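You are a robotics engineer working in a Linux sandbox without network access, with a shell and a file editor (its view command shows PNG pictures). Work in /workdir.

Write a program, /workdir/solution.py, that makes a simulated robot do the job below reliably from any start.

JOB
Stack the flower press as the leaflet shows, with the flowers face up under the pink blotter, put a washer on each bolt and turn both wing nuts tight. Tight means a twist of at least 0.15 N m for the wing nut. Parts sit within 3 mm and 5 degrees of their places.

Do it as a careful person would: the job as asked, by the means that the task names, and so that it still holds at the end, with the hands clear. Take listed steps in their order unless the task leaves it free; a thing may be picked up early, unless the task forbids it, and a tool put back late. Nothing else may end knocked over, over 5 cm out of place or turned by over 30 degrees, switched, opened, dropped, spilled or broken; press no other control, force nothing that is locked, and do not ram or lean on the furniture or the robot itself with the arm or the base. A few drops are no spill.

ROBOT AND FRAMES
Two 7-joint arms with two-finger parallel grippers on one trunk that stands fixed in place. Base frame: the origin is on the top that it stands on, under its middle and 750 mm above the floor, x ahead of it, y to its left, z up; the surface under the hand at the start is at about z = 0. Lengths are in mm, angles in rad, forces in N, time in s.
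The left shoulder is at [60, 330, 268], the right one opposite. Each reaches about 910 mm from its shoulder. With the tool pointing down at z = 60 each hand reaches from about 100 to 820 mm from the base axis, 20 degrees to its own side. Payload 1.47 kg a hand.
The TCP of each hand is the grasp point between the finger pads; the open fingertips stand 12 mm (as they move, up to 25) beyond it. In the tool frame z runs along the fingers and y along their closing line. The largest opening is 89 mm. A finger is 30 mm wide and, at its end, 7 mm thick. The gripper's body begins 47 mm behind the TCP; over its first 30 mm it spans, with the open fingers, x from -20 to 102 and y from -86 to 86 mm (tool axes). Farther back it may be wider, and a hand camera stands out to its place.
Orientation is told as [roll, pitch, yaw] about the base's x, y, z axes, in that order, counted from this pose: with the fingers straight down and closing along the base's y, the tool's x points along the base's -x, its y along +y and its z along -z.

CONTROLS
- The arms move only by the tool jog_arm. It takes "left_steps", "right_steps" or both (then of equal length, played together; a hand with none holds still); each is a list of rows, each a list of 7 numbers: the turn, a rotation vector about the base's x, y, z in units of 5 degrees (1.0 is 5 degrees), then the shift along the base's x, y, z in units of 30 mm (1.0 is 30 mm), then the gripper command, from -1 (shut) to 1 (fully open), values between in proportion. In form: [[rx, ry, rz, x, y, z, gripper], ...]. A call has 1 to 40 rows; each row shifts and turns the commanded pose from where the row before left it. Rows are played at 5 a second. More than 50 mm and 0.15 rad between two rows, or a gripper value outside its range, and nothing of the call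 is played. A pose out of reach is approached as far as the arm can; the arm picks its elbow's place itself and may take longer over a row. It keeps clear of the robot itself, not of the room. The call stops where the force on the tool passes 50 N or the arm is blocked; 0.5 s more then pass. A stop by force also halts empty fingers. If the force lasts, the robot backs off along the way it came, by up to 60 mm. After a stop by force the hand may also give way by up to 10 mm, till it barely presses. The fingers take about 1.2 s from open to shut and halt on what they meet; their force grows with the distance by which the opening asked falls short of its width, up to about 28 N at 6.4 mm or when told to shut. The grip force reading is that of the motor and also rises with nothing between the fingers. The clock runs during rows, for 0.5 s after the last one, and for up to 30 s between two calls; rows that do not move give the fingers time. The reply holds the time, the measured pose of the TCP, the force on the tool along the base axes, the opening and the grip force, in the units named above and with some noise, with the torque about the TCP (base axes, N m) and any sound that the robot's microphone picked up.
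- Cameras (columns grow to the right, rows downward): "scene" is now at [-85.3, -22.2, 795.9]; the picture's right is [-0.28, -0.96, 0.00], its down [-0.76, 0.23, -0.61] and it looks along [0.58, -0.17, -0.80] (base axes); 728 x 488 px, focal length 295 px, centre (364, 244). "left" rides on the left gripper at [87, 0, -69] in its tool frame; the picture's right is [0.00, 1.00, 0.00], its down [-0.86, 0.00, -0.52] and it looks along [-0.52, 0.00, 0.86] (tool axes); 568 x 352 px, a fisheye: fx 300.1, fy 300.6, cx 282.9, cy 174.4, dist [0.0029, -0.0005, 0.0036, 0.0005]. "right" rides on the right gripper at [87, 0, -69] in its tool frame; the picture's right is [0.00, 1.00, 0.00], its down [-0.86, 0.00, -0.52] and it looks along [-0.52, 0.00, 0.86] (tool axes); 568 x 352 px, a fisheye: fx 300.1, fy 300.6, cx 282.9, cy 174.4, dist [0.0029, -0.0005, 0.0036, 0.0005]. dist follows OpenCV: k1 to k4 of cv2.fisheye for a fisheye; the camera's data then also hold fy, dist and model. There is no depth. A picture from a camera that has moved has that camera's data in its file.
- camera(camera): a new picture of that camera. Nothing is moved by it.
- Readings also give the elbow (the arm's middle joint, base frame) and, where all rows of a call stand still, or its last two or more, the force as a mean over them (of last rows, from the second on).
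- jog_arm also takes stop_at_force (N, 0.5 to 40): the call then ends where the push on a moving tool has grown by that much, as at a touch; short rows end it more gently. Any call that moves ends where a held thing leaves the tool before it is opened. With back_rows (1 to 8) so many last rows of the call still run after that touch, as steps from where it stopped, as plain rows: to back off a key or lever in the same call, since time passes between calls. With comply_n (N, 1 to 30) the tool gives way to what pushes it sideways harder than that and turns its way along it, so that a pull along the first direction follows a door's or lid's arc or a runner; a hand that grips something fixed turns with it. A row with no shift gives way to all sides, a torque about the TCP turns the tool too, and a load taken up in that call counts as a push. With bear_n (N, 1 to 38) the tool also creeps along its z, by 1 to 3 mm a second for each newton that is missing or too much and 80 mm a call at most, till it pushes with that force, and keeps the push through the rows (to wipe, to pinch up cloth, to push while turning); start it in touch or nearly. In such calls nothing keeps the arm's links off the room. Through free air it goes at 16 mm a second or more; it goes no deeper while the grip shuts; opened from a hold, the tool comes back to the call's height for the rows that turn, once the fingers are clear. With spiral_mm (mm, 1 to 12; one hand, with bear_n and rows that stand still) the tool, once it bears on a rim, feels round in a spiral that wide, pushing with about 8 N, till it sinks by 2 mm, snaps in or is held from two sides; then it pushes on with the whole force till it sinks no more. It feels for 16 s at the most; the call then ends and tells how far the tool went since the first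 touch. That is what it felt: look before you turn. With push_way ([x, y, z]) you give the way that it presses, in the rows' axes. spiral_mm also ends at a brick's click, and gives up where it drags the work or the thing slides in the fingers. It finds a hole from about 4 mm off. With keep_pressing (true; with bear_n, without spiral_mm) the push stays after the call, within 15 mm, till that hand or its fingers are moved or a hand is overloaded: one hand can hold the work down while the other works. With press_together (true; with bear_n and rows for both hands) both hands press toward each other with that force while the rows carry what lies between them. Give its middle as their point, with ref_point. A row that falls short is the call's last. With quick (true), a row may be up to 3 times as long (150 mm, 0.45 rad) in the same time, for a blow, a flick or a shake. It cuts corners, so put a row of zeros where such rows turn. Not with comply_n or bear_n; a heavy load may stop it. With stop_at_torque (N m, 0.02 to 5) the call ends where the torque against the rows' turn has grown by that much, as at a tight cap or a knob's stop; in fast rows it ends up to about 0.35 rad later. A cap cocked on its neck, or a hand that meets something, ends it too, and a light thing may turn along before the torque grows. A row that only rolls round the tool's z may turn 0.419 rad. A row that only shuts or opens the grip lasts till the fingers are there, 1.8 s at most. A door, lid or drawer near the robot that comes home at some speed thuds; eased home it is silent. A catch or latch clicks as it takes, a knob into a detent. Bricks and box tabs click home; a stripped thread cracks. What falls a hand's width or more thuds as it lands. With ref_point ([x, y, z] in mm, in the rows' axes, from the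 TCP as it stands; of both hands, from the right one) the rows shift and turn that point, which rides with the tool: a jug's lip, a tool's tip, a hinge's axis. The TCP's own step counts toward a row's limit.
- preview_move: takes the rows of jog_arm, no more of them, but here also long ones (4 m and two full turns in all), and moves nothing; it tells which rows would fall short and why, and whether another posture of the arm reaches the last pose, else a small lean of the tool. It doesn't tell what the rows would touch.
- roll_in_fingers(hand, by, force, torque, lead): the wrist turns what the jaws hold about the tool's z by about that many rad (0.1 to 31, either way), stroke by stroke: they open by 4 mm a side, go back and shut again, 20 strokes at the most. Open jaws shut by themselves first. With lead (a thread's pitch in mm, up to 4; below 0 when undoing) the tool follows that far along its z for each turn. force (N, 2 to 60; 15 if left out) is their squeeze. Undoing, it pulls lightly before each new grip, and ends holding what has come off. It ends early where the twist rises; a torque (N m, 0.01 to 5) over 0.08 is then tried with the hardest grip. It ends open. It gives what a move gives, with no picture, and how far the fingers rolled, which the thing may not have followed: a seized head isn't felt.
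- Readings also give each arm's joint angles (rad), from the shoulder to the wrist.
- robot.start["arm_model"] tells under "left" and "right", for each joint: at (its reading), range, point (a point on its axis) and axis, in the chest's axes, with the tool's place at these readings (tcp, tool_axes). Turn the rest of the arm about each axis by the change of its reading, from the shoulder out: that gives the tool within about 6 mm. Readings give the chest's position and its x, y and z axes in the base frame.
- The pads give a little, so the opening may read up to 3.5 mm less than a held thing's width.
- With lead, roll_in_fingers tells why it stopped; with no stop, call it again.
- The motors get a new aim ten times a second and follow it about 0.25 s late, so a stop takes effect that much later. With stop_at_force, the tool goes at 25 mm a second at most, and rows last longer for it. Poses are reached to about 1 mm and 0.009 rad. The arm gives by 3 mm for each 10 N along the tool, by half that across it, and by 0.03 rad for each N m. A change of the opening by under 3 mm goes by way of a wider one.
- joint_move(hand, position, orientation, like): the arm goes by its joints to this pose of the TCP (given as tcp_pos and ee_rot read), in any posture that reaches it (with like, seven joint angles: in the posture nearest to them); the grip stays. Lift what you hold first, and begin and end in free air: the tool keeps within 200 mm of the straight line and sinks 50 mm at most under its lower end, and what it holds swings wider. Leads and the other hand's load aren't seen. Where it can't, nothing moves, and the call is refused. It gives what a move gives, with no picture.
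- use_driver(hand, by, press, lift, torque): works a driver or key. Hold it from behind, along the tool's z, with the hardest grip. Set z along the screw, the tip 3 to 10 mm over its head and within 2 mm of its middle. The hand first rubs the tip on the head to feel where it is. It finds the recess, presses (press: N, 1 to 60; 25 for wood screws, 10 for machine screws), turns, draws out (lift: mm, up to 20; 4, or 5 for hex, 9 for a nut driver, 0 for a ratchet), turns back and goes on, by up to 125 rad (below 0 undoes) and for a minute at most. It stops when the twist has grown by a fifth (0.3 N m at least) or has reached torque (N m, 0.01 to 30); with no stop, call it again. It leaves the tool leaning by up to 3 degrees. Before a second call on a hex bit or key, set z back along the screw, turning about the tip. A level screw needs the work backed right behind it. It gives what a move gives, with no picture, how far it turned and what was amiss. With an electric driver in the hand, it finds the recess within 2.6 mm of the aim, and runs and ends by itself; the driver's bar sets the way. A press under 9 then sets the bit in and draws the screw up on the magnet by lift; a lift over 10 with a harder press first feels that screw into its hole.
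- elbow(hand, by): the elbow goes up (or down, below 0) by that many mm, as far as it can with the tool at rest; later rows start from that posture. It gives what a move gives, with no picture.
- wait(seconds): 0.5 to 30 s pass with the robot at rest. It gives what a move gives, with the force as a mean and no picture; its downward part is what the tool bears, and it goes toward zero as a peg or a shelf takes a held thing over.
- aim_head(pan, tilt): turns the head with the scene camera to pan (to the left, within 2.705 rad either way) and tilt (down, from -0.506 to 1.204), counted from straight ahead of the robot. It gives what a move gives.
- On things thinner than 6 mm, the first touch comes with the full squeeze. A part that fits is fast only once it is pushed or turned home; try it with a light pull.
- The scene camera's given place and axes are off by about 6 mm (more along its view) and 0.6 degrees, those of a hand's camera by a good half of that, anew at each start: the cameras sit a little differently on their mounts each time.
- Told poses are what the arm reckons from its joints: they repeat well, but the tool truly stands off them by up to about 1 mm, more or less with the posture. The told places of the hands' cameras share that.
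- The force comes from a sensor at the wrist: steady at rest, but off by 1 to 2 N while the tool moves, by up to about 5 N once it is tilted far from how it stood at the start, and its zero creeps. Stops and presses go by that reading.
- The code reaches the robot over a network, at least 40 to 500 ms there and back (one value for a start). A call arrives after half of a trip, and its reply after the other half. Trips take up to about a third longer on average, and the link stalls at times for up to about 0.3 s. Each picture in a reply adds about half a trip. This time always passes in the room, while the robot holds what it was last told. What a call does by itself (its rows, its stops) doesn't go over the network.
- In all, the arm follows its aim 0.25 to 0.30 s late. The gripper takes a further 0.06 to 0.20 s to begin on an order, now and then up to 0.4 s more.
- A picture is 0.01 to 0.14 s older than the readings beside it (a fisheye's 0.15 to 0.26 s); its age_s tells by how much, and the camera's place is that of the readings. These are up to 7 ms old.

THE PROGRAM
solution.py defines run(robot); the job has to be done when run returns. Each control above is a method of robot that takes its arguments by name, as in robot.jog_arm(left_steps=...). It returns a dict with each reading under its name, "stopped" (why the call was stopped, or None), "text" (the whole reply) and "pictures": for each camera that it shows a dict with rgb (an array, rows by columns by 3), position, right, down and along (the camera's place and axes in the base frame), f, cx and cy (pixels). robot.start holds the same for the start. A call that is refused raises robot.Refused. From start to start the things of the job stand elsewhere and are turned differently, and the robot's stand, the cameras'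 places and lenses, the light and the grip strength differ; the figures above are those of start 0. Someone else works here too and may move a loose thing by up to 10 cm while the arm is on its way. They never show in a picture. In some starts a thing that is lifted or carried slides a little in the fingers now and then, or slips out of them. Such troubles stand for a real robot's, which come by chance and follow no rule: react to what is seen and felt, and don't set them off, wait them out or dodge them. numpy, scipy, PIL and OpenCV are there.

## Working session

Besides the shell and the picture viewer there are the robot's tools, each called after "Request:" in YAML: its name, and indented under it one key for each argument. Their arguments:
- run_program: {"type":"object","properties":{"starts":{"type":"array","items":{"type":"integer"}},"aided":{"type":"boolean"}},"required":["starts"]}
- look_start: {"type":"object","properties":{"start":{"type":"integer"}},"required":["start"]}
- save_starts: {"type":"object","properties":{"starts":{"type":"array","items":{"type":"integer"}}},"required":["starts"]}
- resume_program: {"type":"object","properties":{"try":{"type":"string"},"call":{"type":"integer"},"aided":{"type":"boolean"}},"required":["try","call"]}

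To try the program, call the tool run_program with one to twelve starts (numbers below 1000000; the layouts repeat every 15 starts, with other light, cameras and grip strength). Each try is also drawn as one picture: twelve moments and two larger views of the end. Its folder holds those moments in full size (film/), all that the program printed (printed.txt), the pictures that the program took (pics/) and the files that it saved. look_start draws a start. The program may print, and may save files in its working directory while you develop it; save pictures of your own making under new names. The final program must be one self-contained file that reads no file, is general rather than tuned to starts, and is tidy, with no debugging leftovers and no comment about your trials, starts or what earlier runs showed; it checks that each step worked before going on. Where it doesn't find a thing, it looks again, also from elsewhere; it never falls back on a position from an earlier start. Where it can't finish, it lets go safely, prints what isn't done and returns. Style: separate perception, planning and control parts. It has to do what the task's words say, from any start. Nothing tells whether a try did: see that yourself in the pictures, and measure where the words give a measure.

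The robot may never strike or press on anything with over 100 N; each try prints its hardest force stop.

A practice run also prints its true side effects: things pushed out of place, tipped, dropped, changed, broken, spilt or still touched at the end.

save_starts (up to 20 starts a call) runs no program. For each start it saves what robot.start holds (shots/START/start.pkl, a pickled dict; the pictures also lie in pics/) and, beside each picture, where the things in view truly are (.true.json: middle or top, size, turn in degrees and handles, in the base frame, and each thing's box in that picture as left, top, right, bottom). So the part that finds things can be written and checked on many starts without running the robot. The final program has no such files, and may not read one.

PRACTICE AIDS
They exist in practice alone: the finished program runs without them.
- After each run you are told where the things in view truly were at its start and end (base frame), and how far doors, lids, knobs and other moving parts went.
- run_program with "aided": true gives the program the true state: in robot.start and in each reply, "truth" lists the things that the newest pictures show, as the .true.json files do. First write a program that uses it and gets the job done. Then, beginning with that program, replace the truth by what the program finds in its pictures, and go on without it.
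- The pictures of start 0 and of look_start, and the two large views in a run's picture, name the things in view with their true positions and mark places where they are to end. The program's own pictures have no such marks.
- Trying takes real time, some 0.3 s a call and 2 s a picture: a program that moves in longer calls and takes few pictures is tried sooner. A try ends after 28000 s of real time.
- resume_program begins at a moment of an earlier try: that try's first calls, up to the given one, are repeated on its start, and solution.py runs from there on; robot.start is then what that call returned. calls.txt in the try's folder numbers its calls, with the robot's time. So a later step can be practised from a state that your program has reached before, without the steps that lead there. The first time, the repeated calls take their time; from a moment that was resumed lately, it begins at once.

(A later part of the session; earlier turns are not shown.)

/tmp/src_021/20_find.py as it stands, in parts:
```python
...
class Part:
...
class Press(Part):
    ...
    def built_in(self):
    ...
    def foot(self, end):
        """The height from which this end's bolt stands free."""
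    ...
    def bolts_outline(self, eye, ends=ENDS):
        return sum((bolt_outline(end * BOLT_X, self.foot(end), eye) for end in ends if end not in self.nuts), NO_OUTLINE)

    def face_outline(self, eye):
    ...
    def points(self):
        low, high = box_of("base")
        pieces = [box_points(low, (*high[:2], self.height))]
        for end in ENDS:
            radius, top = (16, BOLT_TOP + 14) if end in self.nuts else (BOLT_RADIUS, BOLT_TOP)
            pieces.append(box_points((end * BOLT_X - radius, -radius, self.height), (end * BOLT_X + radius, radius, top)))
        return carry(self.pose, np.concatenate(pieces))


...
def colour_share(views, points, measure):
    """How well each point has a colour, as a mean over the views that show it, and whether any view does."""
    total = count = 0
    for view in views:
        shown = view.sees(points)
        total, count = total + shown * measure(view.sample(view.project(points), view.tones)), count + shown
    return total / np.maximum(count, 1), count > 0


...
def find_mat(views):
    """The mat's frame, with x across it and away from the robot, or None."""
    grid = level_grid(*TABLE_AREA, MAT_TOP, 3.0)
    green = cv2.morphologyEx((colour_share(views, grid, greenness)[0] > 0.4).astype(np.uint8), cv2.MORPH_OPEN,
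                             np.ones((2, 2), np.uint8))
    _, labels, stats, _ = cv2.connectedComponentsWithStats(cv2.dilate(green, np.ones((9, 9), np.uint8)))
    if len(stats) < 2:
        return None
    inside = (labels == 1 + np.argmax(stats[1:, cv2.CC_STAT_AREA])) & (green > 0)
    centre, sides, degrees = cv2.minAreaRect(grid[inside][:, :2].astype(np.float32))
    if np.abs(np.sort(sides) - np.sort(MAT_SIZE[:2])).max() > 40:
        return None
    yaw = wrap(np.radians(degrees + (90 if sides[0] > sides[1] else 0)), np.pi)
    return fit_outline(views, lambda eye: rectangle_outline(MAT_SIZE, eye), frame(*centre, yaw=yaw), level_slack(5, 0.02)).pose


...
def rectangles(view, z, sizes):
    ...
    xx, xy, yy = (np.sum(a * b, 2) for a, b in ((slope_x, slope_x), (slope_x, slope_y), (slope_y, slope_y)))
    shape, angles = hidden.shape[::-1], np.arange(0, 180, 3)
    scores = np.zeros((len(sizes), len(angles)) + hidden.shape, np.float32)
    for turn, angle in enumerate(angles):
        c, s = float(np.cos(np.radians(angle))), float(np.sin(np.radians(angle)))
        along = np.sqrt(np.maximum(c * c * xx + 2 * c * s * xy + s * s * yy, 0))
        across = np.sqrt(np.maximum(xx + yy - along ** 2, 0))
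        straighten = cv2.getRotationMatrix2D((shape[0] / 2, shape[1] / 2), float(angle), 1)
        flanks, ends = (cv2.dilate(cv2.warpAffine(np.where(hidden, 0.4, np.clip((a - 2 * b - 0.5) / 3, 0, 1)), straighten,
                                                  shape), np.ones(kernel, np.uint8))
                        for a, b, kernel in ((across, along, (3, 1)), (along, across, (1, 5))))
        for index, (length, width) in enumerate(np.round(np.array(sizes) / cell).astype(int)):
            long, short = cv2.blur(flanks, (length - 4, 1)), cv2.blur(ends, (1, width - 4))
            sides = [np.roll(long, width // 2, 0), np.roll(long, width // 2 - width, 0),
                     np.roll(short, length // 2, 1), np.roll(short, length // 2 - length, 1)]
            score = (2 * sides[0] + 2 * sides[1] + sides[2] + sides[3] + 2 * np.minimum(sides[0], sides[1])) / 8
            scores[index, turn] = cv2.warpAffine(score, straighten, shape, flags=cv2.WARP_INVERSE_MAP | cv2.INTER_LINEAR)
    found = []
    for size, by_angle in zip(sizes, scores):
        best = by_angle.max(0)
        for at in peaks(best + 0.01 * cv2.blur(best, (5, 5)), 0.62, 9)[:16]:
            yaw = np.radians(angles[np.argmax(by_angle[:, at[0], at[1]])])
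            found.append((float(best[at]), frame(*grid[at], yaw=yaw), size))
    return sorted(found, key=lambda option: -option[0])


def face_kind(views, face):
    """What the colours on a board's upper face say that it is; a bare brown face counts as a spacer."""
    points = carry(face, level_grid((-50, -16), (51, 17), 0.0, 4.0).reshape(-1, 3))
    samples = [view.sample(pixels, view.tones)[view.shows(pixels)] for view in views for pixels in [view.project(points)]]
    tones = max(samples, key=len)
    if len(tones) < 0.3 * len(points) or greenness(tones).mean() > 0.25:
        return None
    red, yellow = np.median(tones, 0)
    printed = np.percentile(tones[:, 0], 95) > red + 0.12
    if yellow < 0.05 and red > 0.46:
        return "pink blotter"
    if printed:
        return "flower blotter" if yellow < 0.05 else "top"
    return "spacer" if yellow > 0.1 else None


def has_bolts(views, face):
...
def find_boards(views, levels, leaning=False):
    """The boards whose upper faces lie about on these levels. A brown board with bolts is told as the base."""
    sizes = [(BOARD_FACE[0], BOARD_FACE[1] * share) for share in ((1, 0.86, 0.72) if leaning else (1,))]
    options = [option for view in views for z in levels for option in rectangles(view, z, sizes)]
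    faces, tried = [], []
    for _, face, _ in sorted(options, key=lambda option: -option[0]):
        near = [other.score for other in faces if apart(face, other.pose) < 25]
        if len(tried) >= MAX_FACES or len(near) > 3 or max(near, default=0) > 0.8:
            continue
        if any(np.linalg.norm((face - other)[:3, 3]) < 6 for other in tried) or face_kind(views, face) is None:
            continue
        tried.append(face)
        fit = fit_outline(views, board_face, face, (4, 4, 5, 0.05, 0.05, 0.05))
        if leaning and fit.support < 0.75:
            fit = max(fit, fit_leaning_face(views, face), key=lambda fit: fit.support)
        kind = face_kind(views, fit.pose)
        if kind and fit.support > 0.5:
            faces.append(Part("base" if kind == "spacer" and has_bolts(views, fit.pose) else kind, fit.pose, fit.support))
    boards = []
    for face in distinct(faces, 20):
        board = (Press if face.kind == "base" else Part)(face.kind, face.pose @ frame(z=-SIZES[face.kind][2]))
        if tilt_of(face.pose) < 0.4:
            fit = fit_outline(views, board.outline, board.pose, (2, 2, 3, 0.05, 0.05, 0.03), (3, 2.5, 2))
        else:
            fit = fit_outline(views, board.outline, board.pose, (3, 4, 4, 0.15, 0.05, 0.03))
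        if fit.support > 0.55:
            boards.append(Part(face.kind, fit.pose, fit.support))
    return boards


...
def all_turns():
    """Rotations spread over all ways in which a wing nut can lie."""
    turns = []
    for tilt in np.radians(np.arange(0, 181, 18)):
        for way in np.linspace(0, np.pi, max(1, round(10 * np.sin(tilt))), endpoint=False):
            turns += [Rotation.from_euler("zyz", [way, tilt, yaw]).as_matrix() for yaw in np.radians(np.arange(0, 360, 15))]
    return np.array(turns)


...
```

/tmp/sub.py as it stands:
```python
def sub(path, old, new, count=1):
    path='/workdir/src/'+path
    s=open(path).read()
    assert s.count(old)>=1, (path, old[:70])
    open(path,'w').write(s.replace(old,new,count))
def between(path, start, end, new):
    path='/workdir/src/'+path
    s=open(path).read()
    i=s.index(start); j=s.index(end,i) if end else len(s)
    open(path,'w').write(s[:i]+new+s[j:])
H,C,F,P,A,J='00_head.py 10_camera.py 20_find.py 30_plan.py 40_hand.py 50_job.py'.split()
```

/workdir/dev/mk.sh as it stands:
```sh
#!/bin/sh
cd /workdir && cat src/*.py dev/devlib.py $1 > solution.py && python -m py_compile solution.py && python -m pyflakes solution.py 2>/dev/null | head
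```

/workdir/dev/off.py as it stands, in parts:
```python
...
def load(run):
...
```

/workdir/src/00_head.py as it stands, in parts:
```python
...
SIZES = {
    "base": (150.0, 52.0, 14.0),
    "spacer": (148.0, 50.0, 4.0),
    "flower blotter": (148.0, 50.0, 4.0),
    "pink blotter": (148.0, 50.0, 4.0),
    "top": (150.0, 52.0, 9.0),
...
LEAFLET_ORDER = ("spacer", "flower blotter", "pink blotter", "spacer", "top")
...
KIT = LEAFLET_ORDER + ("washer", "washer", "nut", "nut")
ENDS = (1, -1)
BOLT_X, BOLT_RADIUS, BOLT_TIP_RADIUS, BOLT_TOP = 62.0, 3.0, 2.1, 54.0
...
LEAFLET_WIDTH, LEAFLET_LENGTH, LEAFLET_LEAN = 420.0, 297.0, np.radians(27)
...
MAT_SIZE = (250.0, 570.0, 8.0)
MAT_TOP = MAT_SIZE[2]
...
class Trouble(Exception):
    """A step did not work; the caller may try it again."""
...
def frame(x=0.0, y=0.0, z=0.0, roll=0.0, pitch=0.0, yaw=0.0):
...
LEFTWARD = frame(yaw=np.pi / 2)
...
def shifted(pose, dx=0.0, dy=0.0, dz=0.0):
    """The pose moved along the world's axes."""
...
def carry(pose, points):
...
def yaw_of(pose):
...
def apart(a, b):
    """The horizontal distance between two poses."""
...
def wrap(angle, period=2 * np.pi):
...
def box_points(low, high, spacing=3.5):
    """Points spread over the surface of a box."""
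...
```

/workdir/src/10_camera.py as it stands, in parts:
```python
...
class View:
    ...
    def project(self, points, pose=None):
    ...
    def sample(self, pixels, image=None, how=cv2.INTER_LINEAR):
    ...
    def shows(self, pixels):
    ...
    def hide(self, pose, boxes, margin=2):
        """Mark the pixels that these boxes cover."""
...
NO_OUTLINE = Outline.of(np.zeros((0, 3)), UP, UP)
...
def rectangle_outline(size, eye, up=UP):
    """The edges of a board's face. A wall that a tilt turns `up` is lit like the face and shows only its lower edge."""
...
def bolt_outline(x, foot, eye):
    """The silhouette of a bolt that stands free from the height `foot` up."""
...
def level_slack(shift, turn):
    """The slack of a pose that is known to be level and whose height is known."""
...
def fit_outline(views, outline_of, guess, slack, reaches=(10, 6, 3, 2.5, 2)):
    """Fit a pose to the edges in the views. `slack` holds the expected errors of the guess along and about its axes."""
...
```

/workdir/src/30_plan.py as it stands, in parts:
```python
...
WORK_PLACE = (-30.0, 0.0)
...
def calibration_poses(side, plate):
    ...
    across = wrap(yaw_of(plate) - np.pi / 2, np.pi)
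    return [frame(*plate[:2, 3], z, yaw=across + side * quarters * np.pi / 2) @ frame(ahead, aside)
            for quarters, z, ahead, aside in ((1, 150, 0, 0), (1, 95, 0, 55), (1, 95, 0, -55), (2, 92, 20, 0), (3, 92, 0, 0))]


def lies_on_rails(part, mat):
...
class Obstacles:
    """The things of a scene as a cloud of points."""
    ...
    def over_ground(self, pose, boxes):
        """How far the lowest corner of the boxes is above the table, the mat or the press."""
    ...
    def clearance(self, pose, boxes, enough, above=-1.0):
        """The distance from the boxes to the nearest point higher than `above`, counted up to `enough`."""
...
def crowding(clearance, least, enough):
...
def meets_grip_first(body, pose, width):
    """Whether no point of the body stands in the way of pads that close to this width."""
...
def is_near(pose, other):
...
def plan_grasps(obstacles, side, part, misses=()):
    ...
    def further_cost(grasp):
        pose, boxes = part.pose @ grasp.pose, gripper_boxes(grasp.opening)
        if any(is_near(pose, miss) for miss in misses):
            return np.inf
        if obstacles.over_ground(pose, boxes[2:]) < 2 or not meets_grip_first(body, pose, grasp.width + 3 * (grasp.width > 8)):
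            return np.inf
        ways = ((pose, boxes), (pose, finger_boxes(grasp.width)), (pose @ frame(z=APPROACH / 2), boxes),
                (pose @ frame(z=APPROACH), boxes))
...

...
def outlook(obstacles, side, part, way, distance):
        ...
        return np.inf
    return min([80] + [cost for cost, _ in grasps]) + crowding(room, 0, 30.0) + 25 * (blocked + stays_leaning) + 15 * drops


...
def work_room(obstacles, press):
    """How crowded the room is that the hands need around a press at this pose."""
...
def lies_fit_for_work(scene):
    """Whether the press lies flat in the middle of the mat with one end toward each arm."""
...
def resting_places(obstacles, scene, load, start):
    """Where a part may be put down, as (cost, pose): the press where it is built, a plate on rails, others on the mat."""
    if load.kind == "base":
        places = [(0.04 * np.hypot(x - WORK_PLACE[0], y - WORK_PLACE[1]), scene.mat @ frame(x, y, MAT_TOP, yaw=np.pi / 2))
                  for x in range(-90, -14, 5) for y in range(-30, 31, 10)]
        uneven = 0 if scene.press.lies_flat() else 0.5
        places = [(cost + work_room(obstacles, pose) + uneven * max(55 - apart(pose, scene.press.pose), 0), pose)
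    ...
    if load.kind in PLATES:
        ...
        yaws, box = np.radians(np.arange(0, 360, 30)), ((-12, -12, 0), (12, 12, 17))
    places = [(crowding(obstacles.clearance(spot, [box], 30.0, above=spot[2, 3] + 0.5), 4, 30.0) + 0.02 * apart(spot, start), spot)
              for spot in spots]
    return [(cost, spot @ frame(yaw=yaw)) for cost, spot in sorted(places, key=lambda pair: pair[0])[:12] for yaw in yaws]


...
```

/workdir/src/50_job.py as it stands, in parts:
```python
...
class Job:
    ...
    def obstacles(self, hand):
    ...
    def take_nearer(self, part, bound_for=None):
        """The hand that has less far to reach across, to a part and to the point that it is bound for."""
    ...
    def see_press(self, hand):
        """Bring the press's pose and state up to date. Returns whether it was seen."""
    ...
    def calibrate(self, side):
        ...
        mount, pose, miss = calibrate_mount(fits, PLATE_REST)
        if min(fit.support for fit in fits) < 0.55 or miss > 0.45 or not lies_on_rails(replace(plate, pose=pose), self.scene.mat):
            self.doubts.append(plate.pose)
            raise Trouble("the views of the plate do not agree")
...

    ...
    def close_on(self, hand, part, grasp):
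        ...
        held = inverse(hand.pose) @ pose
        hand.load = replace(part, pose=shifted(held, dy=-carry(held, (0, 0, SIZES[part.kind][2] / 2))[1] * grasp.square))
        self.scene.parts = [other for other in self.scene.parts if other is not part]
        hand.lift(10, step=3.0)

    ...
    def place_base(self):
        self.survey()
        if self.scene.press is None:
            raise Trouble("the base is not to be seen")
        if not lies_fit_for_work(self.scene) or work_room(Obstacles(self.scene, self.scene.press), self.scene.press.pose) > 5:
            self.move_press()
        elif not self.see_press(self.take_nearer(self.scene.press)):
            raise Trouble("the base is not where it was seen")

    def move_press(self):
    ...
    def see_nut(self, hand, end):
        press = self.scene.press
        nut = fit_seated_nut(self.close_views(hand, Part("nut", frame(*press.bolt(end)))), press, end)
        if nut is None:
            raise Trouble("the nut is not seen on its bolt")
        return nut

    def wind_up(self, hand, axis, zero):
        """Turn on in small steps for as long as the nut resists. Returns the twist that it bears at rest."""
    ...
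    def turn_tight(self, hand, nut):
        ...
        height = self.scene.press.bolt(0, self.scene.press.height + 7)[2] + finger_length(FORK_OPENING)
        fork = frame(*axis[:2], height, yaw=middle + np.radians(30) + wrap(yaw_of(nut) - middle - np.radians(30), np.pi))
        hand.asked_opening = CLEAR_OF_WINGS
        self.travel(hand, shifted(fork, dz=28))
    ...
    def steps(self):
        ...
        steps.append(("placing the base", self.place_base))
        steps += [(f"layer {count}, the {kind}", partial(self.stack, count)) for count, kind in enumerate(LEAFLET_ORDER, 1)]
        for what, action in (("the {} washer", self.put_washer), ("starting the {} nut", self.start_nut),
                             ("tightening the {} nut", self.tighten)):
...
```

```bash
cd /workdir && rm -rf /tmp/src_pre_tidy && cp -r src /tmp/src_pre_tidy && cat > /tmp/e2.py <<'EOF'
exec(open('/tmp/sub.py').read())
sub(F,'''        return sum((bolt_outline(end * BOLT_X, self.foot(end), eye) for end in ends if end not in self.nuts), NO_OUTLINE)
''','''        bolts = [bolt_outline(end * BOLT_X, self.foot(end), eye) for end in ends if end not in self.nuts]
        return sum(bolts, NO_OUTLINE)
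''')
sub(F,'''            pieces.append(box_points((end * BOLT_X - radius, -radius, self.height), (end * BOLT_X + radius, radius, top)))
''','''            x = end * BOLT_X
            pieces.append(box_points((x - radius, -radius, self.height), (x + radius, radius, top)))
''')
sub(F,'''    return fit_outline(views, lambda eye: rectangle_outline(MAT_SIZE, eye), frame(*centre, yaw=yaw), level_slack(5, 0.02)).pose
''','''    return fit_outline(views, partial(rectangle_outline, MAT_SIZE), frame(*centre, yaw=yaw), level_slack(5, 0.02)).pose
''')
sub(F,'''        flanks, ends = (cv2.dilate(cv2.warpAffine(np.where(hidden, 0.4, np.clip((a - 2 * b - 0.5) / 3, 0, 1)), straighten,
                                                  shape), np.ones(kernel, np.uint8))
                        for a, b, kernel in ((across, along, (3, 1)), (along, across, (1, 5))))
''','''        edges = [np.where(hidden, 0.4, np.clip((a - 2 * b - 0.5) / 3, 0, 1)) for a, b in ((across, along), (along, across))]
        flanks, ends = (cv2.dilate(cv2.warpAffine(edge, straighten, shape), np.ones(kernel, np.uint8))
                        for edge, kernel in zip(edges, ((3, 1), (1, 5))))
'''.replace('''        edges = [np.where(hidden, 0.4, np.clip((a - 2 * b - 0.5) / 3, 0, 1)) for a, b in ((across, along), (along, across))]
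''','''        edges = [np.where(hidden, 0.4, np.clip((slope - 2 * other - 0.5) / 3, 0, 1))
                 for slope, other in ((across, along), (along, across))]
'''))
sub(F,'''            scores[index, turn] = cv2.warpAffine(score, straighten, shape, flags=cv2.WARP_INVERSE_MAP | cv2.INTER_LINEAR)
''','''            scores[index, turn] = cv2.warpAffine(score, straighten, shape,
                                                 flags=cv2.WARP_INVERSE_MAP | cv2.INTER_LINEAR)
''')
sub(F,'''    samples = [view.sample(pixels, view.tones)[view.shows(pixels)] for view in views for pixels in [view.project(points)]]
    tones = max(samples, key=len)
''','''    samples = [view.sample(view.project(points), view.tones)[view.shows(view.project(points))] for view in views]
    tones = max(samples, key=len)
''')
sub(F,'''            faces.append(Part("base" if kind == "spacer" and has_bolts(views, fit.pose) else kind, fit.pose, fit.support))
''','''            is_base = kind == "spacer" and has_bolts(views, fit.pose)
            faces.append(Part("base" if is_base else kind, fit.pose, fit.support))
''')
sub(F,'''    turns = []
    for tilt in np.radians(np.arange(0, 181, 18)):
        for way in np.linspace(0, np.pi, max(1, round(10 * np.sin(tilt))), endpoint=False):
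            turns += [Rotation.from_euler("zyz", [way, tilt, yaw]).as_matrix() for yaw in np.radians(np.arange(0, 360, 15))]
''','''    turns, yaws = [], np.radians(np.arange(0, 360, 15))
    for tilt in np.radians(np.arange(0, 181, 18)):
        for way in np.linspace(0, np.pi, max(1, round(10 * np.sin(tilt))), endpoint=False):
            turns += [Rotation.from_euler("zyz", [way, tilt, yaw]).as_matrix() for yaw in yaws]
''')
sub(F,'''        for view in views:
            view.hide(leaflet, [((0, -LEAFLET_WIDTH / 2, z), (0, LEAFLET_WIDTH / 2, z + 50)) for z in range(0, 250, 50)])
''','''        strips = [((0, -LEAFLET_WIDTH / 2, z), (0, LEAFLET_WIDTH / 2, z + 50)) for z in range(0, 250, 50)]
        for view in views:
            view.hide(leaflet, strips)
''')
sub(P,'''    return [frame(*plate[:2, 3], z, yaw=across + side * quarters * np.pi / 2) @ frame(ahead, aside)
            for quarters, z, ahead, aside in ((1, 150, 0, 0), (1, 95, 0, 55), (1, 95, 0, -55), (2, 92, 20, 0), (3, 92, 0, 0))]
''','''    places = (1, 150, 0, 0), (1, 95, 0, 55), (1, 95, 0, -55), (2, 92, 20, 0), (3, 92, 0, 0)
    return [frame(*plate[:2, 3], z, yaw=across + side * quarters * np.pi / 2) @ frame(ahead, aside)
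            for quarters, z, ahead, aside in places]
''')
sub(P,'''        if any(is_near(pose, miss) for miss in misses):
            return np.inf
        if obstacles.over_ground(pose, boxes[2:]) < 2 or not meets_grip_first(body, pose, grasp.width + 3 * (grasp.width > 8)):
            return np.inf
''','''        if any(is_near(pose, miss) for miss in misses) or obstacles.over_ground(pose, boxes[2:]) < 2:
            return np.inf
        if not meets_grip_first(body, pose, grasp.width + 3 * (grasp.width > 8)):
            return np.inf
''')
sub(P,'''    return min([80] + [cost for cost, _ in grasps]) + crowding(room, 0, 30.0) + 25 * (blocked + stays_leaning) + 15 * drops
''','''    grasping = min([80] + [cost for cost, _ in grasps])
    return grasping + crowding(room, 0, 30.0) + 25 * (blocked + stays_leaning) + 15 * drops
''')
sub(P,'''    """Where a part may be put down, as (cost, pose): the press where it is built, a plate on rails, others on the mat."""
    if load.kind == "base":
        places = [(0.04 * np.hypot(x - WORK_PLACE[0], y - WORK_PLACE[1]), scene.mat @ frame(x, y, MAT_TOP, yaw=np.pi / 2))
                  for x in range(-90, -14, 5) for y in range(-30, 31, 10)]
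''','''    """Places to put a part down, as (cost, pose): the press where it is built, a plate on rails, others on the mat."""
    if load.kind == "base":
        places = [(0.04 * np.hypot(x - WORK_PLACE[0], y - WORK_PLACE[1]), scene.mat @ frame(x, y, MAT_TOP) @ LEFTWARD)
                  for x in range(-90, -14, 5) for y in range(-30, 31, 10)]
''')
sub(P,'''    places = [(crowding(obstacles.clearance(spot, [box], 30.0, above=spot[2, 3] + 0.5), 4, 30.0) + 0.02 * apart(spot, start), spot)
              for spot in spots]
    return [(cost, spot @ frame(yaw=yaw)) for cost, spot in sorted(places, key=lambda pair: pair[0])[:12] for yaw in yaws]
''','''    rooms = [obstacles.clearance(spot, [box], 30.0, above=spot[2, 3] + 0.5) for spot in spots]
    places = [(crowding(room, 4, 30.0) + 0.02 * apart(spot, start), spot) for room, spot in zip(rooms, spots)]
    places.sort(key=lambda pair: pair[0])
    return [(cost, spot @ frame(yaw=yaw)) for cost, spot in places[:12] for yaw in yaws]
''')
sub(J,'''        if min(fit.support for fit in fits) < 0.55 or miss > 0.45 or not lies_on_rails(replace(plate, pose=pose), self.scene.mat):
''','''        on_rails = lies_on_rails(replace(plate, pose=pose), self.scene.mat)
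        if min(fit.support for fit in fits) < 0.55 or miss > 0.45 or not on_rails:
''')
sub(J,'''        hand.load = replace(part, pose=shifted(held, dy=-carry(held, (0, 0, SIZES[part.kind][2] / 2))[1] * grasp.square))
''','''        off_middle = carry(held, (0, 0, SIZES[part.kind][2] / 2))[1] if grasp.square else 0
        hand.load = replace(part, pose=shifted(held, dy=-off_middle))
''')
sub(J,'''        if self.scene.press is None:
            raise Trouble("the base is not to be seen")
        if not lies_fit_for_work(self.scene) or work_room(Obstacles(self.scene, self.scene.press), self.scene.press.pose) > 5:
            self.move_press()
        elif not self.see_press(self.take_nearer(self.scene.press)):
''','''        press = self.scene.press
        if press is None:
            raise Trouble("the base is not to be seen")
        if not lies_fit_for_work(self.scene) or work_room(Obstacles(self.scene, press), press.pose) > 5:
            self.move_press()
        elif not self.see_press(self.take_nearer(press)):
''')
sub(J,'''        fork = frame(*axis[:2], height, yaw=middle + np.radians(30) + wrap(yaw_of(nut) - middle - np.radians(30), np.pi))
''','''        wound_up = middle + np.radians(30)
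        fork = frame(*axis[:2], height, yaw=wound_up + wrap(yaw_of(nut) - wound_up, np.pi))
''')
sub(J,'''        press = self.scene.press
        if not (press_seen and press.layers == len(LEAFLET_ORDER) and len(press.washers) == len(press.nuts) == len(ENDS)):
''','''        if not press_seen or self.scene.press.built_in() != KIT:
''')
sub(J,'''        steps += [(f"layer {count}, the {kind}", partial(self.stack, count)) for count, kind in enumerate(LEAFLET_ORDER, 1)]
''','''        for count, kind in enumerate(LEAFLET_ORDER, 1):
            steps.append((f"layer {count}, the {kind}", partial(self.stack, count)))
''')
EOF
python /tmp/e2.py; awk 'length>120 {print FILENAME":"FNR": "length}' src/*.py; sh dev/mk.sh; cat dev/reg.py; diff -r /tmp/src_pre_tidy src | wc -l
```

```text
exec(open('/workdir/dev/off.py').read())
import re
for d in sorted(sum([glob.glob(f'/workdir/runs/{r}*') for r in sys.argv[2:]],[]))[int(sys.argv[1])::2]:
    run=d.split('/')[-1]; L=load(run); C=calls(run); txt=open(d+'/out.txt').read(); done=0
    for i,(n,a) in enumerate(C):
        if n!='read_scene' or done>=5: continue
        done+=1
        m=re.search(r' > read_scene #%d (.*?) cpu'%i,txt,re.S)[1]
        old=[(k.strip(),float(x),float(y)) for k,x,y in re.findall(r'\n      ([a-zA-Z ]+) \(([-\d.]+) ([-\d.]+)',m)]
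        s=read_scene([view_of(L[k]) for k in a[0]],a[1],*a[2:])
        new=[('PRESS' if isinstance(p,Press) else p.kind,round(p.pose[0,3]),round(p.pose[1,3]),round(p.score,2)) for p in [s.press]+s.parts if p]
        same=lambda p,q:p[0]==q[0] and np.hypot(p[1]-q[1],p[2]-q[2])<14
        print(run,i,len(a[0]),'whole' if s.holds_whole_kit() else 'PART',re.search(r'leaf (\S+ \S+)',m)[1],'->',P(s.leaflet)[:13],'lost',[p for p in old if not any(same(p,q) for q in new)],'new',[q for q in new if not any(same(p,q) for p in old)],flush=True)
128
```

Request:
run_program:
  starts: [117,118,119,120,121,122,123,124,125,126,127,128]

```text
start 117: the program ran to its end; ended at 1312 s after 669 calls; force stops 0; side effects: none; picture: runs/022_start117/film.png
truly, at the start (base frame, mm): flower press base middle [414.0, 131.0, 35.0], turned 52.0 degrees; corrugated spacer middle [566.0, -87.0, 18.0], turned 94.0 degrees; flower blotter middle [370.0, 291.0, 18.0], turned 94.0 degrees; plain blotter middle [456.0, 297.0, 18.0], turned 94.0 degrees; corrugated spacer middle [394.0, -98.0, 18.0], turned 94.0 degrees; flower press top middle [480.0, -93.0, 21.0], turned 94.0 degrees; thick washer middle [541.0, 57.0, 17.0], turned 94.0 degrees; thick washer middle [535.0, 156.0, 17.0], turned 94.0 degrees; wing nut middle [496.0, 15.0, 17.0], turned 82.0 degrees; wing nut middle [565.0, 268.0, 17.0], turned 57.0 degrees; pressing board middle [468.0, 102.0, 9.0], turned 94.0 degrees; press leaflet middle [179.0, -1.0, 133.0], turned 93.0 degrees
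truly, at the end (base frame, mm): flower press base middle [414.0, 98.0, 35.0], turned -93.0 degrees; corrugated spacer middle [414.0, 98.0, 36.0], turned 87.0 degrees; flower blotter middle [414.0, 98.0, 28.0], turned 87.0 degrees; plain blotter middle [414.0, 98.0, 32.0], turned 87.0 degrees; corrugated spacer middle [414.0, 98.0, 24.0], turned 87.0 degrees; flower press top middle [414.0, 98.0, 42.0], turned 88.0 degrees; thick washer middle [412.0, 36.0, 49.0], turned 65.0 degrees; thick washer middle [417.0, 159.0, 49.0], turned 65.0 degrees; wing nut middle [417.0, 160.0, 59.0], turned -104.0 degrees; wing nut middle [412.0, 36.0, 59.0], turned -142.0 degrees; pressing board middle [468.0, 102.0, 9.0], turned 94.0 degrees
The left nut sits on its washer and bears 0.33 N m.
The right nut sits on its washer and bears 0.39 N m.
The left nut sits on its washer and bears 0.33 N m.
The press is stacked and tight.

start 118: the program ran to its end; ended at 1486 s after 700 calls; force stops 0; side effects: none; picture: runs/022_start118/film.png
truly, at the start (base frame, mm): flower press base middle [415.0, 10.0, 35.0], turned 90.0 degrees; corrugated spacer middle [536.0, -185.0, 18.0], turned 90.0 degrees; flower blotter middle [364.0, 205.0, 18.0], turned 90.0 degrees; plain blotter middle [450.0, 205.0, 18.0], turned 90.0 degrees; corrugated spacer middle [364.0, -185.0, 18.0], turned 90.0 degrees; flower press top middle [450.0, -185.0, 21.0], turned 90.0 degrees; thick washer middle [520.0, -40.0, 17.0], turned 90.0 degrees; thick washer middle [520.0, 60.0, 17.0], turned 90.0 degrees; wing nut middle [317.0, 17.0, 12.0], turned -155.0 degrees; wing nut middle [474.0, 60.0, 17.0], turned -133.0 degrees; pressing board middle [450.0, 10.0, 9.0], turned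 90.0 degrees; press leaflet middle [178.0, -7.0, 133.0], turned 89.0 degrees
truly, at the end (base frame, mm): flower press base middle [415.0, 12.0, 35.0], turned 89.0 degrees; corrugated spacer middle [415.0, 12.0, 36.0], turned 89.0 degrees; flower blotter middle [415.0, 13.0, 28.0], turned 89.0 degrees; plain blotter middle [416.0, 13.0, 32.0], turned 89.0 degrees; corrugated spacer middle [416.0, 13.0, 24.0], turned 89.0 degrees; flower press top middle [415.0, 12.0, 42.0], turned 90.0 degrees; thick washer middle [415.0, -50.0, 49.0], turned 39.0 degrees; thick washer middle [416.0, 74.0, 49.0], turned 51.0 degrees; wing nut middle [415.0, -50.0, 59.0], turned -29.0 degrees; wing nut middle [416.0, 74.0, 59.0], turned 123.0 degrees; pressing board middle [450.0, 10.0, 9.0], turned 90.0 degrees
The left nut sits on its washer and bears 0.48 N m.
The right nut sits on its washer and bears 0.45 N m.
The left nut sits on its washer and bears 0.37 N m.
The press is stacked and tight.

start 119: the program ran to its end; ended at 1460 s after 724 calls; force stops 0; side effects: none; picture: runs/022_start119/film.png
truly, at the start (base frame, mm): flower press base middle [385.0, -104.0, 35.0], turned 100.0 degrees; corrugated spacer middle [537.0, -287.0, 18.0], turned 90.0 degrees; flower blotter middle [363.0, 102.0, 18.0], turned 90.0 degrees; plain blotter middle [449.0, 103.0, 18.0], turned 90.0 degrees; corrugated spacer middle [365.0, -288.0, 18.0], turned 90.0 degrees; flower press top middle [451.0, -287.0, 21.0], turned 90.0 degrees; thick washer middle [521.0, -142.0, 17.0], turned 90.0 degrees; thick washer middle [520.0, -42.0, 17.0], turned 90.0 degrees; wing nut middle [611.0, 34.0, 9.0], turned 18.0 degrees; wing nut middle [488.0, 237.0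, 9.0], turned 105.0 degrees; pressing board middle [450.0, -92.0, 9.0], turned 90.0 degrees; press leaflet middle [204.0, -47.0, 133.0], turned 92.0 degrees
truly, at the end (base frame, mm): flower press base middle [421.0, -91.0, 35.0], turned 90.0 degrees; corrugated spacer middle [421.0, -92.0, 36.0], turned 90.0 degrees; flower blotter middle [421.0, -91.0, 28.0], turned 90.0 degrees; plain blotter middle [422.0, -91.0, 32.0], turned 90.0 degrees; corrugated spacer middle [421.0, -91.0, 24.0], turned 90.0 degrees; flower press top middle [421.0, -91.0, 42.0], turned 90.0 degrees; thick washer middle [421.0, -154.0, 49.0], turned 39.0 degrees; thick washer middle [421.0, -29.0, 49.0], turned 132.0 degrees; wing nut middle [421.0, -29.0, 59.0], turned -64.0 degrees; wing nut middle [421.0, -153.0, 59.0], turned -132.0 degrees; pressing board middle [450.0, -92.0, 9.0], turned 90.0 degrees; press leaflet middle [204.0, -47.0, 133.0], turned 92.0 degrees
Trouble with the left washer: the bolts are not where they were.
The left nut sits on its washer and bears 0.34 N m.
The right nut sits on its washer and bears 0.37 N m.
The left nut sits on its washer and bears 0.36 N m.
The press is stacked and tight.

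start 120: the program ran to its end; ended at 1482 s after 777 calls; force stops 0; side effects: none; picture: runs/022_start120/film.png
truly, at the start (base frame, mm): flower press base middle [344.0, 52.0, 35.0], turned -76.0 degrees; corrugated spacer middle [534.0, -170.0, 18.0], turned 89.0 degrees; flower blotter middle [367.0, 222.0, 18.0], turned 89.0 degrees; plain blotter middle [453.0, 221.0, 18.0], turned 89.0 degrees; corrugated spacer middle [362.0, -168.0, 18.0], turned 89.0 degrees; flower press top middle [448.0, -169.0, 21.0], turned 89.0 degrees; thick washer middle [520.0, -25.0, 17.0], turned 89.0 degrees; thick washer middle [521.0, 75.0, 17.0], turned 89.0 degrees; wing nut middle [554.0, 236.0, 17.0], turned -30.0 degrees; wing nut middle [630.0, 97.0, 9.0], turned 175.0 degrees; pressing board middle [450.0, 26.0, 9.0], turned 89.0 degrees; press leaflet middle [175.0, 60.0, 133.0], turned 90.0 degrees
truly, at the end (base frame, mm): flower press base middle [424.0, 27.0, 35.0], turned -92.0 degrees; corrugated spacer middle [423.0, 28.0, 36.0], turned 88.0 degrees; flower blotter middle [424.0, 27.0, 28.0], turned 88.0 degrees; plain blotter middle [423.0, 27.0, 32.0], turned 88.0 degrees; corrugated spacer middle [424.0, 27.0, 24.0], turned 88.0 degrees; flower press top middle [424.0, 27.0, 42.0], turned 88.0 degrees; thick washer middle [422.0, -35.0, 49.0], turned 127.0 degrees; thick washer middle [425.0, 89.0, 49.0], turned 53.0 degrees; wing nut middle [426.0, 89.0, 59.0], turned 76.0 degrees; wing nut middle [422.0, -35.0, 59.0], turned 54.0 degrees; press leaflet middle [175.0, 60.0, 133.0], turned 90.0 degrees; pressing board middle [450.0, 26.0, 9.0], turned 89.0 degrees
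Trouble with layer 5, the top: the top slipped out of the fingers.
Trouble with layer 5, the top: the top is not where it was seen.
Trouble with starting the left nut: the nut has moved.
Trouble with tightening the left nut: the left hand was stopped in row 1 (left hand): the held thing left the tool; the commanded pose is now the measured one.
The left nut sits on its washer and bears 0.40 N m.
The right nut sits on its washer and bears 0.45 N m.
The left nut sits on its washer and bears 0.33 N m.
The press is stacked and tight.

start 121: the program ran to its end; ended at 1487 s after 728 calls; force stops 0; side effects: none; picture: runs/022_start121/film.png
truly, at the start (base frame, mm): flower press base middle [384.0, 58.0, 35.0], turned -150.0 degrees; corrugated spacer middle [536.0, -135.0, 18.0], turned 90.0 degrees; flower blotter middle [364.0, 255.0, 18.0], turned 90.0 degrees; plain blotter middle [450.0, 255.0, 18.0], turned 90.0 degrees; corrugated spacer middle [364.0, -135.0, 18.0], turned 90.0 degrees; flower press top middle [450.0, -135.0, 21.0], turned 90.0 degrees; thick washer middle [520.0, 10.0, 17.0], turned 90.0 degrees; thick washer middle [520.0, 110.0, 17.0], turned 90.0 degrees; wing nut middle [610.0, 34.0, 9.0], turned 139.0 degrees; wing nut middle [297.0, 242.0, 9.0], turned -71.0 degrees; pressing board middle [450.0, 60.0, 9.0], turned 90.0 degrees; press leaflet middle [181.0, -7.0, 133.0], turned 93.0 degrees
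truly, at the end (base frame, mm): flower press base middle [417.0, 62.0, 35.0], turned 89.0 degrees; corrugated spacer middle [417.0, 63.0, 36.0], turned 88.0 degrees; flower blotter middle [418.0, 63.0, 28.0], turned 88.0 degrees; plain blotter middle [417.0, 62.0, 32.0], turned 88.0 degrees; corrugated spacer middle [417.0, 62.0, 24.0], turned 88.0 degrees; flower press top middle [417.0, 62.0, 42.0], turned 89.0 degrees; thick washer middle [416.0, 0.0, 49.0], turned 45.0 degrees; thick washer middle [418.0, 124.0, 49.0], turned 58.0 degrees; wing nut middle [416.0, 0.0, 59.0], turned -91.0 degrees; wing nut middle [419.0, 124.0, 59.0], turned 129.0 degrees; pressing board middle [450.0, 60.0, 9.0], turned 90.0 degrees
Trouble with placing the base: the base is not where it was seen.
The left nut sits on its washer and bears 0.35 N m.
The right nut sits on its washer and bears 0.37 N m.
The left nut sits on its washer and bears 0.33 N m.
The press is stacked and tight.

start 122: the program ran to its end; ended at 1412 s after 716 calls; force stops 0; side effects: none; picture: runs/022_start122/film.png
truly, at the start (base frame, mm): flower press base middle [412.0, -13.0, 35.0], turned 20.0 degrees; corrugated spacer middle [564.0, -231.0, 18.0], turned 93.0 degrees; flower blotter middle [369.0, 148.0, 18.0], turned 93.0 degrees; plain blotter middle [455.0, 153.0, 18.0], turned 93.0 degrees; corrugated spacer middle [392.0, -241.0, 18.0], turned 93.0 degrees; flower press top middle [478.0, -236.0, 21.0], turned 93.0 degrees; thick washer middle [539.0, -87.0, 17.0], turned 93.0 degrees; thick washer middle [533.0, 13.0, 17.0], turned 93.0 degrees; wing nut middle [552.0, -48.0, 17.0], turned 35.0 degrees; wing nut middle [592.0, 111.0, 10.0], turned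 -151.0 degrees; pressing board middle [466.0, -41.0, 9.0], turned 93.0 degrees; press leaflet middle [188.0, -28.0, 133.0], turned 89.0 degrees
truly, at the end (base frame, mm): flower press base middle [437.0, -40.0, 35.0], turned 91.0 degrees; corrugated spacer middle [436.0, -39.0, 36.0], turned 91.0 degrees; flower blotter middle [436.0, -39.0, 28.0], turned 90.0 degrees; plain blotter middle [436.0, -40.0, 32.0], turned 91.0 degrees; corrugated spacer middle [437.0, -39.0, 24.0], turned 91.0 degrees; flower press top middle [437.0, -40.0, 42.0], turned 91.0 degrees; thick washer middle [438.0, -102.0, 49.0], turned 32.0 degrees; thick washer middle [435.0, 22.0, 49.0], turned 144.0 degrees; wing nut middle [436.0, 22.0, 59.0], turned 19.0 degrees; wing nut middle [437.0, -102.0, 59.0], turned 85.0 degrees; pressing board middle [467.0, -41.0, 9.0], turned 93.0 degrees; press leaflet middle [188.0, -28.0, 133.0], turned 89.0 degrees
The left nut sits on its washer and bears 0.36 N m.
The right nut sits on its washer and bears 0.38 N m.
The left nut sits on its washer and bears 0.41 N m.
The press is stacked and tight.

start 123: the program ran to its end; ended at 1689 s after 704 calls; force stops 0; side effects: none; picture: runs/022_start123/film.png
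truly, at the start (base frame, mm): flower press base middle [374.0, -75.0, 35.0], turned -28.0 degrees; corrugated spacer middle [536.0, -235.0, 18.0], turned 90.0 degrees; flower blotter middle [364.0, 155.0, 18.0], turned 90.0 degrees; plain blotter middle [450.0, 155.0, 18.0], turned 90.0 degrees; corrugated spacer middle [364.0, -235.0, 18.0], turned 90.0 degrees; flower press top middle [450.0, -235.0, 21.0], turned 90.0 degrees; thick washer middle [520.0, -90.0, 17.0], turned 90.0 degrees; thick washer middle [520.0, 10.0, 17.0], turned 90.0 degrees; wing nut middle [357.0, 32.0, 17.0], turned -84.0 degrees; wing nut middle [605.0, 15.0, 9.0], turned 111.0 degrees; pressing board middle [450.0, -40.0, 9.0], turned 90.0 degrees; press leaflet middle [179.0, 41.0, 133.0], turned 90.0 degrees
truly, at the end (base frame, mm): flower press base middle [435.0, -40.0, 35.0], turned 86.0 degrees; corrugated spacer middle [436.0, -40.0, 36.0], turned 86.0 degrees; flower blotter middle [436.0, -39.0, 28.0], turned 86.0 degrees; plain blotter middle [435.0, -40.0, 32.0], turned 86.0 degrees; corrugated spacer middle [435.0, -40.0, 24.0], turned 85.0 degrees; flower press top middle [435.0, -40.0, 42.0], turned 86.0 degrees; thick washer middle [431.0, -101.0, 49.0], turned 108.0 degrees; thick washer middle [440.0, 23.0, 49.0], turned 47.0 degrees; wing nut middle [440.0, 22.0, 59.0], turned 113.0 degrees; wing nut middle [431.0, -101.0, 59.0], turned -59.0 degrees; pressing board middle [450.0, -40.0, 9.0], turned 90.0 degrees; press leaflet middle [179.0, 41.0, 133.0], turned 90.0 degrees
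Trouble with starting the right nut: the nut slipped out of the fingers.
The left nut sits on its washer and bears 0.39 N m.
The right nut sits on its washer and bears 0.35 N m.
The left nut sits on its washer and bears 0.34 N m.
The press is stacked and tight.

start 124: the program ran to its end; ended at 1535 s after 780 calls; force stops 0; side effects: none; picture: runs/022_start124/film.png
truly, at the start (base frame, mm): flower press base middle [595.0, 139.0, 32.0], turned 82.0 degrees; corrugated spacer middle [536.0, -285.0, 18.0], turned 90.0 degrees; flower blotter middle [364.0, 105.0, 18.0], turned 90.0 degrees; plain blotter middle [450.0, 105.0, 18.0], turned 90.0 degrees; corrugated spacer middle [364.0, -285.0, 18.0], turned 90.0 degrees; flower press top middle [450.0, -285.0, 21.0], turned 90.0 degrees; thick washer middle [520.0, -140.0, 17.0], turned 90.0 degrees; thick washer middle [520.0, -40.0, 17.0], turned 90.0 degrees; wing nut middle [613.0, -14.0, 9.0], turned -57.0 degrees; wing nut middle [465.0, -107.0, 17.0], turned 147.0 degrees; press leaflet middle [204.0, 16.0, 133.0], turned 88.0 degrees; pressing board middle [450.0, -90.0, 9.0], turned 90.0 degrees
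truly, at the end (base frame, mm): flower press base middle [420.0, -92.0, 35.0], turned 88.0 degrees; corrugated spacer middle [421.0, -92.0, 36.0], turned 88.0 degrees; flower blotter middle [420.0, -92.0, 28.0], turned 88.0 degrees; plain blotter middle [420.0, -91.0, 32.0], turned 87.0 degrees; corrugated spacer middle [420.0, -92.0, 24.0], turned 87.0 degrees; flower press top middle [420.0, -91.0, 42.0], turned 88.0 degrees; thick washer middle [418.0, -154.0, 49.0], turned 102.0 degrees; thick washer middle [422.0, -29.0, 49.0], turned 115.0 degrees; wing nut middle [418.0, -154.0, 59.0], turned -177.0 degrees; wing nut middle [422.0, -30.0, 59.0], turned 20.0 degrees; pressing board middle [450.0, -90.0, 9.0], turned 90.0 degrees; press leaflet middle [204.0, 16.0, 133.0], turned 88.0 degrees
Trouble with tightening the left nut: the left hand was stopped in row 1 (left hand): the held thing left the tool; the commanded pose is now the measured one.
Letting go: the left hand was stopped in row 4 (left hand): the held thing left the tool; the commanded pose is now the measured one.
The left nut sits on its washer and bears 0.36 N m.
The right nut sits on its washer and bears 0.45 N m.
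The left nut sits on its washer and bears 0.34 N m.
The press is stacked and tight.

start 125: the program ran to its end; ended at 1415 s after 716 calls; force stops 0; side effects: none; picture: runs/022_start125/film.png
truly, at the start (base frame, mm): flower press base middle [349.0, -12.0, 35.0], turned -76.0 degrees; corrugated spacer middle [536.0, -235.0, 18.0], turned 90.0 degrees; flower blotter middle [364.0, 155.0, 18.0], turned 90.0 degrees; plain blotter middle [450.0, 155.0, 18.0], turned 90.0 degrees; corrugated spacer middle [364.0, -235.0, 18.0], turned 90.0 degrees; flower press top middle [450.0, -235.0, 21.0], turned 90.0 degrees; thick washer middle [520.0, -90.0, 17.0], turned 90.0 degrees; thick washer middle [520.0, 10.0, 17.0], turned 90.0 degrees; wing nut middle [564.0, -51.0, 17.0], turned 122.0 degrees; wing nut middle [623.0, -137.0, 9.0], turned 140.0 degrees; pressing board middle [450.0, -40.0, 9.0], turned 90.0 degrees; press leaflet middle [184.0, -4.0, 133.0], turned 88.0 degrees
truly, at the end (base frame, mm): flower press base middle [419.0, -44.0, 35.0], turned -91.0 degrees; corrugated spacer middle [419.0, -43.0, 36.0], turned 89.0 degrees; flower blotter middle [419.0, -43.0, 28.0], turned 89.0 degrees; plain blotter middle [420.0, -44.0, 32.0], turned 88.0 degrees; corrugated spacer middle [419.0, -43.0, 24.0], turned 89.0 degrees; flower press top middle [419.0, -43.0, 42.0], turned 89.0 degrees; thick washer middle [418.0, -105.0, 49.0], turned 32.0 degrees; thick washer middle [421.0, 18.0, 49.0], turned 49.0 degrees; wing nut middle [420.0, 18.0, 59.0], turned 4.0 degrees; wing nut middle [418.0, -106.0, 59.0], turned -22.0 degrees; pressing board middle [450.0, -40.0, 9.0], turned 90.0 degrees
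Trouble with placing the base: the base slipped out of the fingers.
The left nut sits on its washer and bears 0.34 N m.
The right nut sits on its washer and bears 0.40 N m.
The left nut sits on its washer and bears 0.35 N m.
The press is stacked and tight.

start 126: the program ran to its end; ended at 1562 s after 676 calls; force stops 0; side effects: none; picture: runs/022_start126/film.png
truly, at the start (base frame, mm): flower press base middle [393.0, -18.0, 35.0], turned -3.0 degrees; corrugated spacer middle [536.0, -237.0, 18.0], turned 89.0 degrees; flower blotter middle [372.0, 156.0, 18.0], turned 89.0 degrees; plain blotter middle [458.0, 154.0, 18.0], turned 89.0 degrees; corrugated spacer middle [364.0, -234.0, 18.0], turned 89.0 degrees; flower press top middle [450.0, -235.0, 21.0], turned 89.0 degrees; thick washer middle [523.0, -92.0, 17.0], turned 89.0 degrees; thick washer middle [525.0, 8.0, 17.0], turned 89.0 degrees; wing nut middle [548.0, 171.0, 17.0], turned 73.0 degrees; wing nut middle [621.0, 71.0, 9.0], turned 86.0 degrees; pressing board middle [454.0, -41.0, 9.0], turned 89.0 degrees; press leaflet middle [181.0, 0.0, 133.0], turned 88.0 degrees
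truly, at the end (base frame, mm): flower press base middle [422.0, -44.0, 35.0], turned 86.0 degrees; corrugated spacer middle [421.0, -44.0, 36.0], turned 85.0 degrees; flower blotter middle [422.0, -44.0, 28.0], turned 85.0 degrees; plain blotter middle [422.0, -44.0, 32.0], turned 85.0 degrees; corrugated spacer middle [422.0, -44.0, 24.0], turned 85.0 degrees; flower press top middle [422.0, -44.0, 42.0], turned 85.0 degrees; thick washer middle [417.0, -105.0, 49.0], turned 27.0 degrees; thick washer middle [426.0, 18.0, 49.0], turned 134.0 degrees; wing nut middle [427.0, 18.0, 59.0], turned -162.0 degrees; wing nut middle [417.0, -106.0, 59.0], turned 170.0 degrees; pressing board middle [454.0, -41.0, 9.0], turned 89.0 degrees
The left nut sits on its washer and bears 0.38 N m.
The right nut sits on its washer and bears 0.46 N m.
The left nut sits on its washer and bears 0.40 N m.
The press is stacked and tight.

start 127: the program ran to its end; ended at 1681 s after 838 calls; force stops 0; side effects: none; picture: runs/022_start127/film.png
truly, at the start (base frame, mm): flower press base middle [360.0, -115.0, 34.0], turned -4.0 degrees; corrugated spacer middle [536.0, -235.0, 18.0], turned 90.0 degrees; flower blotter middle [364.0, 155.0, 18.0], turned 90.0 degrees; plain blotter middle [450.0, 155.0, 18.0], turned 90.0 degrees; corrugated spacer middle [364.0, -235.0, 18.0], turned 90.0 degrees; flower press top middle [450.0, -235.0, 21.0], turned 90.0 degrees; thick washer middle [520.0, -90.0, 17.0], turned 90.0 degrees; thick washer middle [520.0, 10.0, 17.0], turned 90.0 degrees; wing nut middle [528.0, 70.0, 17.0], turned 73.0 degrees; wing nut middle [560.0, -120.0, 17.0], turned -70.0 degrees; press leaflet middle [175.0, -40.0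, 133.0], turned 90.0 degrees; pressing board middle [450.0, -40.0, 9.0], turned 90.0 degrees
truly, at the end (base frame, mm): flower press base middle [422.0, -41.0, 35.0], turned 90.0 degrees; corrugated spacer middle [422.0, -41.0, 36.0], turned 89.0 degrees; flower blotter middle [422.0, -41.0, 28.0], turned 89.0 degrees; plain blotter middle [423.0, -41.0, 32.0], turned 89.0 degrees; corrugated spacer middle [422.0, -41.0, 24.0], turned 89.0 degrees; flower press top middle [422.0, -41.0, 42.0], turned 90.0 degrees; thick washer middle [423.0, -103.0, 49.0], turned 122.0 degrees; thick washer middle [423.0, 21.0, 49.0], turned 143.0 degrees; wing nut middle [423.0, 21.0, 59.0], turned -96.0 degrees; wing nut middle [422.0, -103.0, 59.0], turned -39.0 degrees; pressing board middle [450.0, -40.0, 9.0], turned 90.0 degrees; press leaflet middle [175.0, -40.0, 133.0], turned 90.0 degrees
Trouble with layer 4, the spacer: the spacer slipped out of the fingers.
Trouble with layer 4, the spacer: no spacer is to be seen.
Trouble with the right washer: no washer is to be seen.
Trouble with starting the right nut: the nut has moved.
The left nut sits on its washer and bears 0.38 N m.
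The right nut sits on its washer and bears 0.36 N m.
The left nut sits on its washer and bears 0.38 N m.
The press is stacked and tight.

start 128: the program ran to its end; ended at 1397 s after 721 calls; force stops 0; side effects: none; picture: runs/022_start128/film.png
truly, at the start (base frame, mm): flower press base middle [425.0, 122.0, 35.0], turned -168.0 degrees; corrugated spacer middle [544.0, -126.0, 18.0], turned 90.0 degrees; flower blotter middle [373.0, 265.0, 18.0], turned 90.0 degrees; plain blotter middle [459.0, 264.0, 18.0], turned 90.0 degrees; corrugated spacer middle [372.0, -125.0, 18.0], turned 90.0 degrees; flower press top middle [458.0, -126.0, 21.0], turned 90.0 degrees; thick washer middle [528.0, 19.0, 17.0], turned 90.0 degrees; thick washer middle [528.0, 119.0, 17.0], turned 90.0 degrees; wing nut middle [265.0, 345.0, 9.0], turned -117.0 degrees; wing nut middle [516.0, 208.0, 17.0], turned 127.0 degrees; press leaflet middle [189.0, 6.0, 133.0], turned 93.0 degrees; pressing board middle [458.0, 69.0, 9.0], turned 90.0 degrees
truly, at the end (base frame, mm): flower press base middle [425.0, 68.0, 35.0], turned 89.0 degrees; corrugated spacer middle [425.0, 68.0, 36.0], turned 90.0 degrees; flower blotter middle [425.0, 67.0, 28.0], turned 89.0 degrees; plain blotter middle [425.0, 69.0, 32.0], turned 89.0 degrees; corrugated spacer middle [424.0, 67.0, 24.0], turned 89.0 degrees; flower press top middle [425.0, 68.0, 42.0], turned 89.0 degrees; thick washer middle [424.0, 6.0, 49.0], turned 48.0 degrees; thick washer middle [425.0, 130.0, 49.0], turned 62.0 degrees; wing nut middle [424.0, 6.0, 59.0], turned 78.0 degrees; wing nut middle [425.0, 130.0, 59.0], turned -59.0 degrees; pressing board middle [458.0, 69.0,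 9.0], turned 90.0 degrees; press leaflet middle [189.0, 6.0, 133.0], turned 93.0 degrees
The left nut sits on its washer and bears 0.39 N m.
The right nut sits on its washer and bears 0.36 N m.
The left nut sits on its washer and bears 0.39 N m.
The press is stacked and tight.
```

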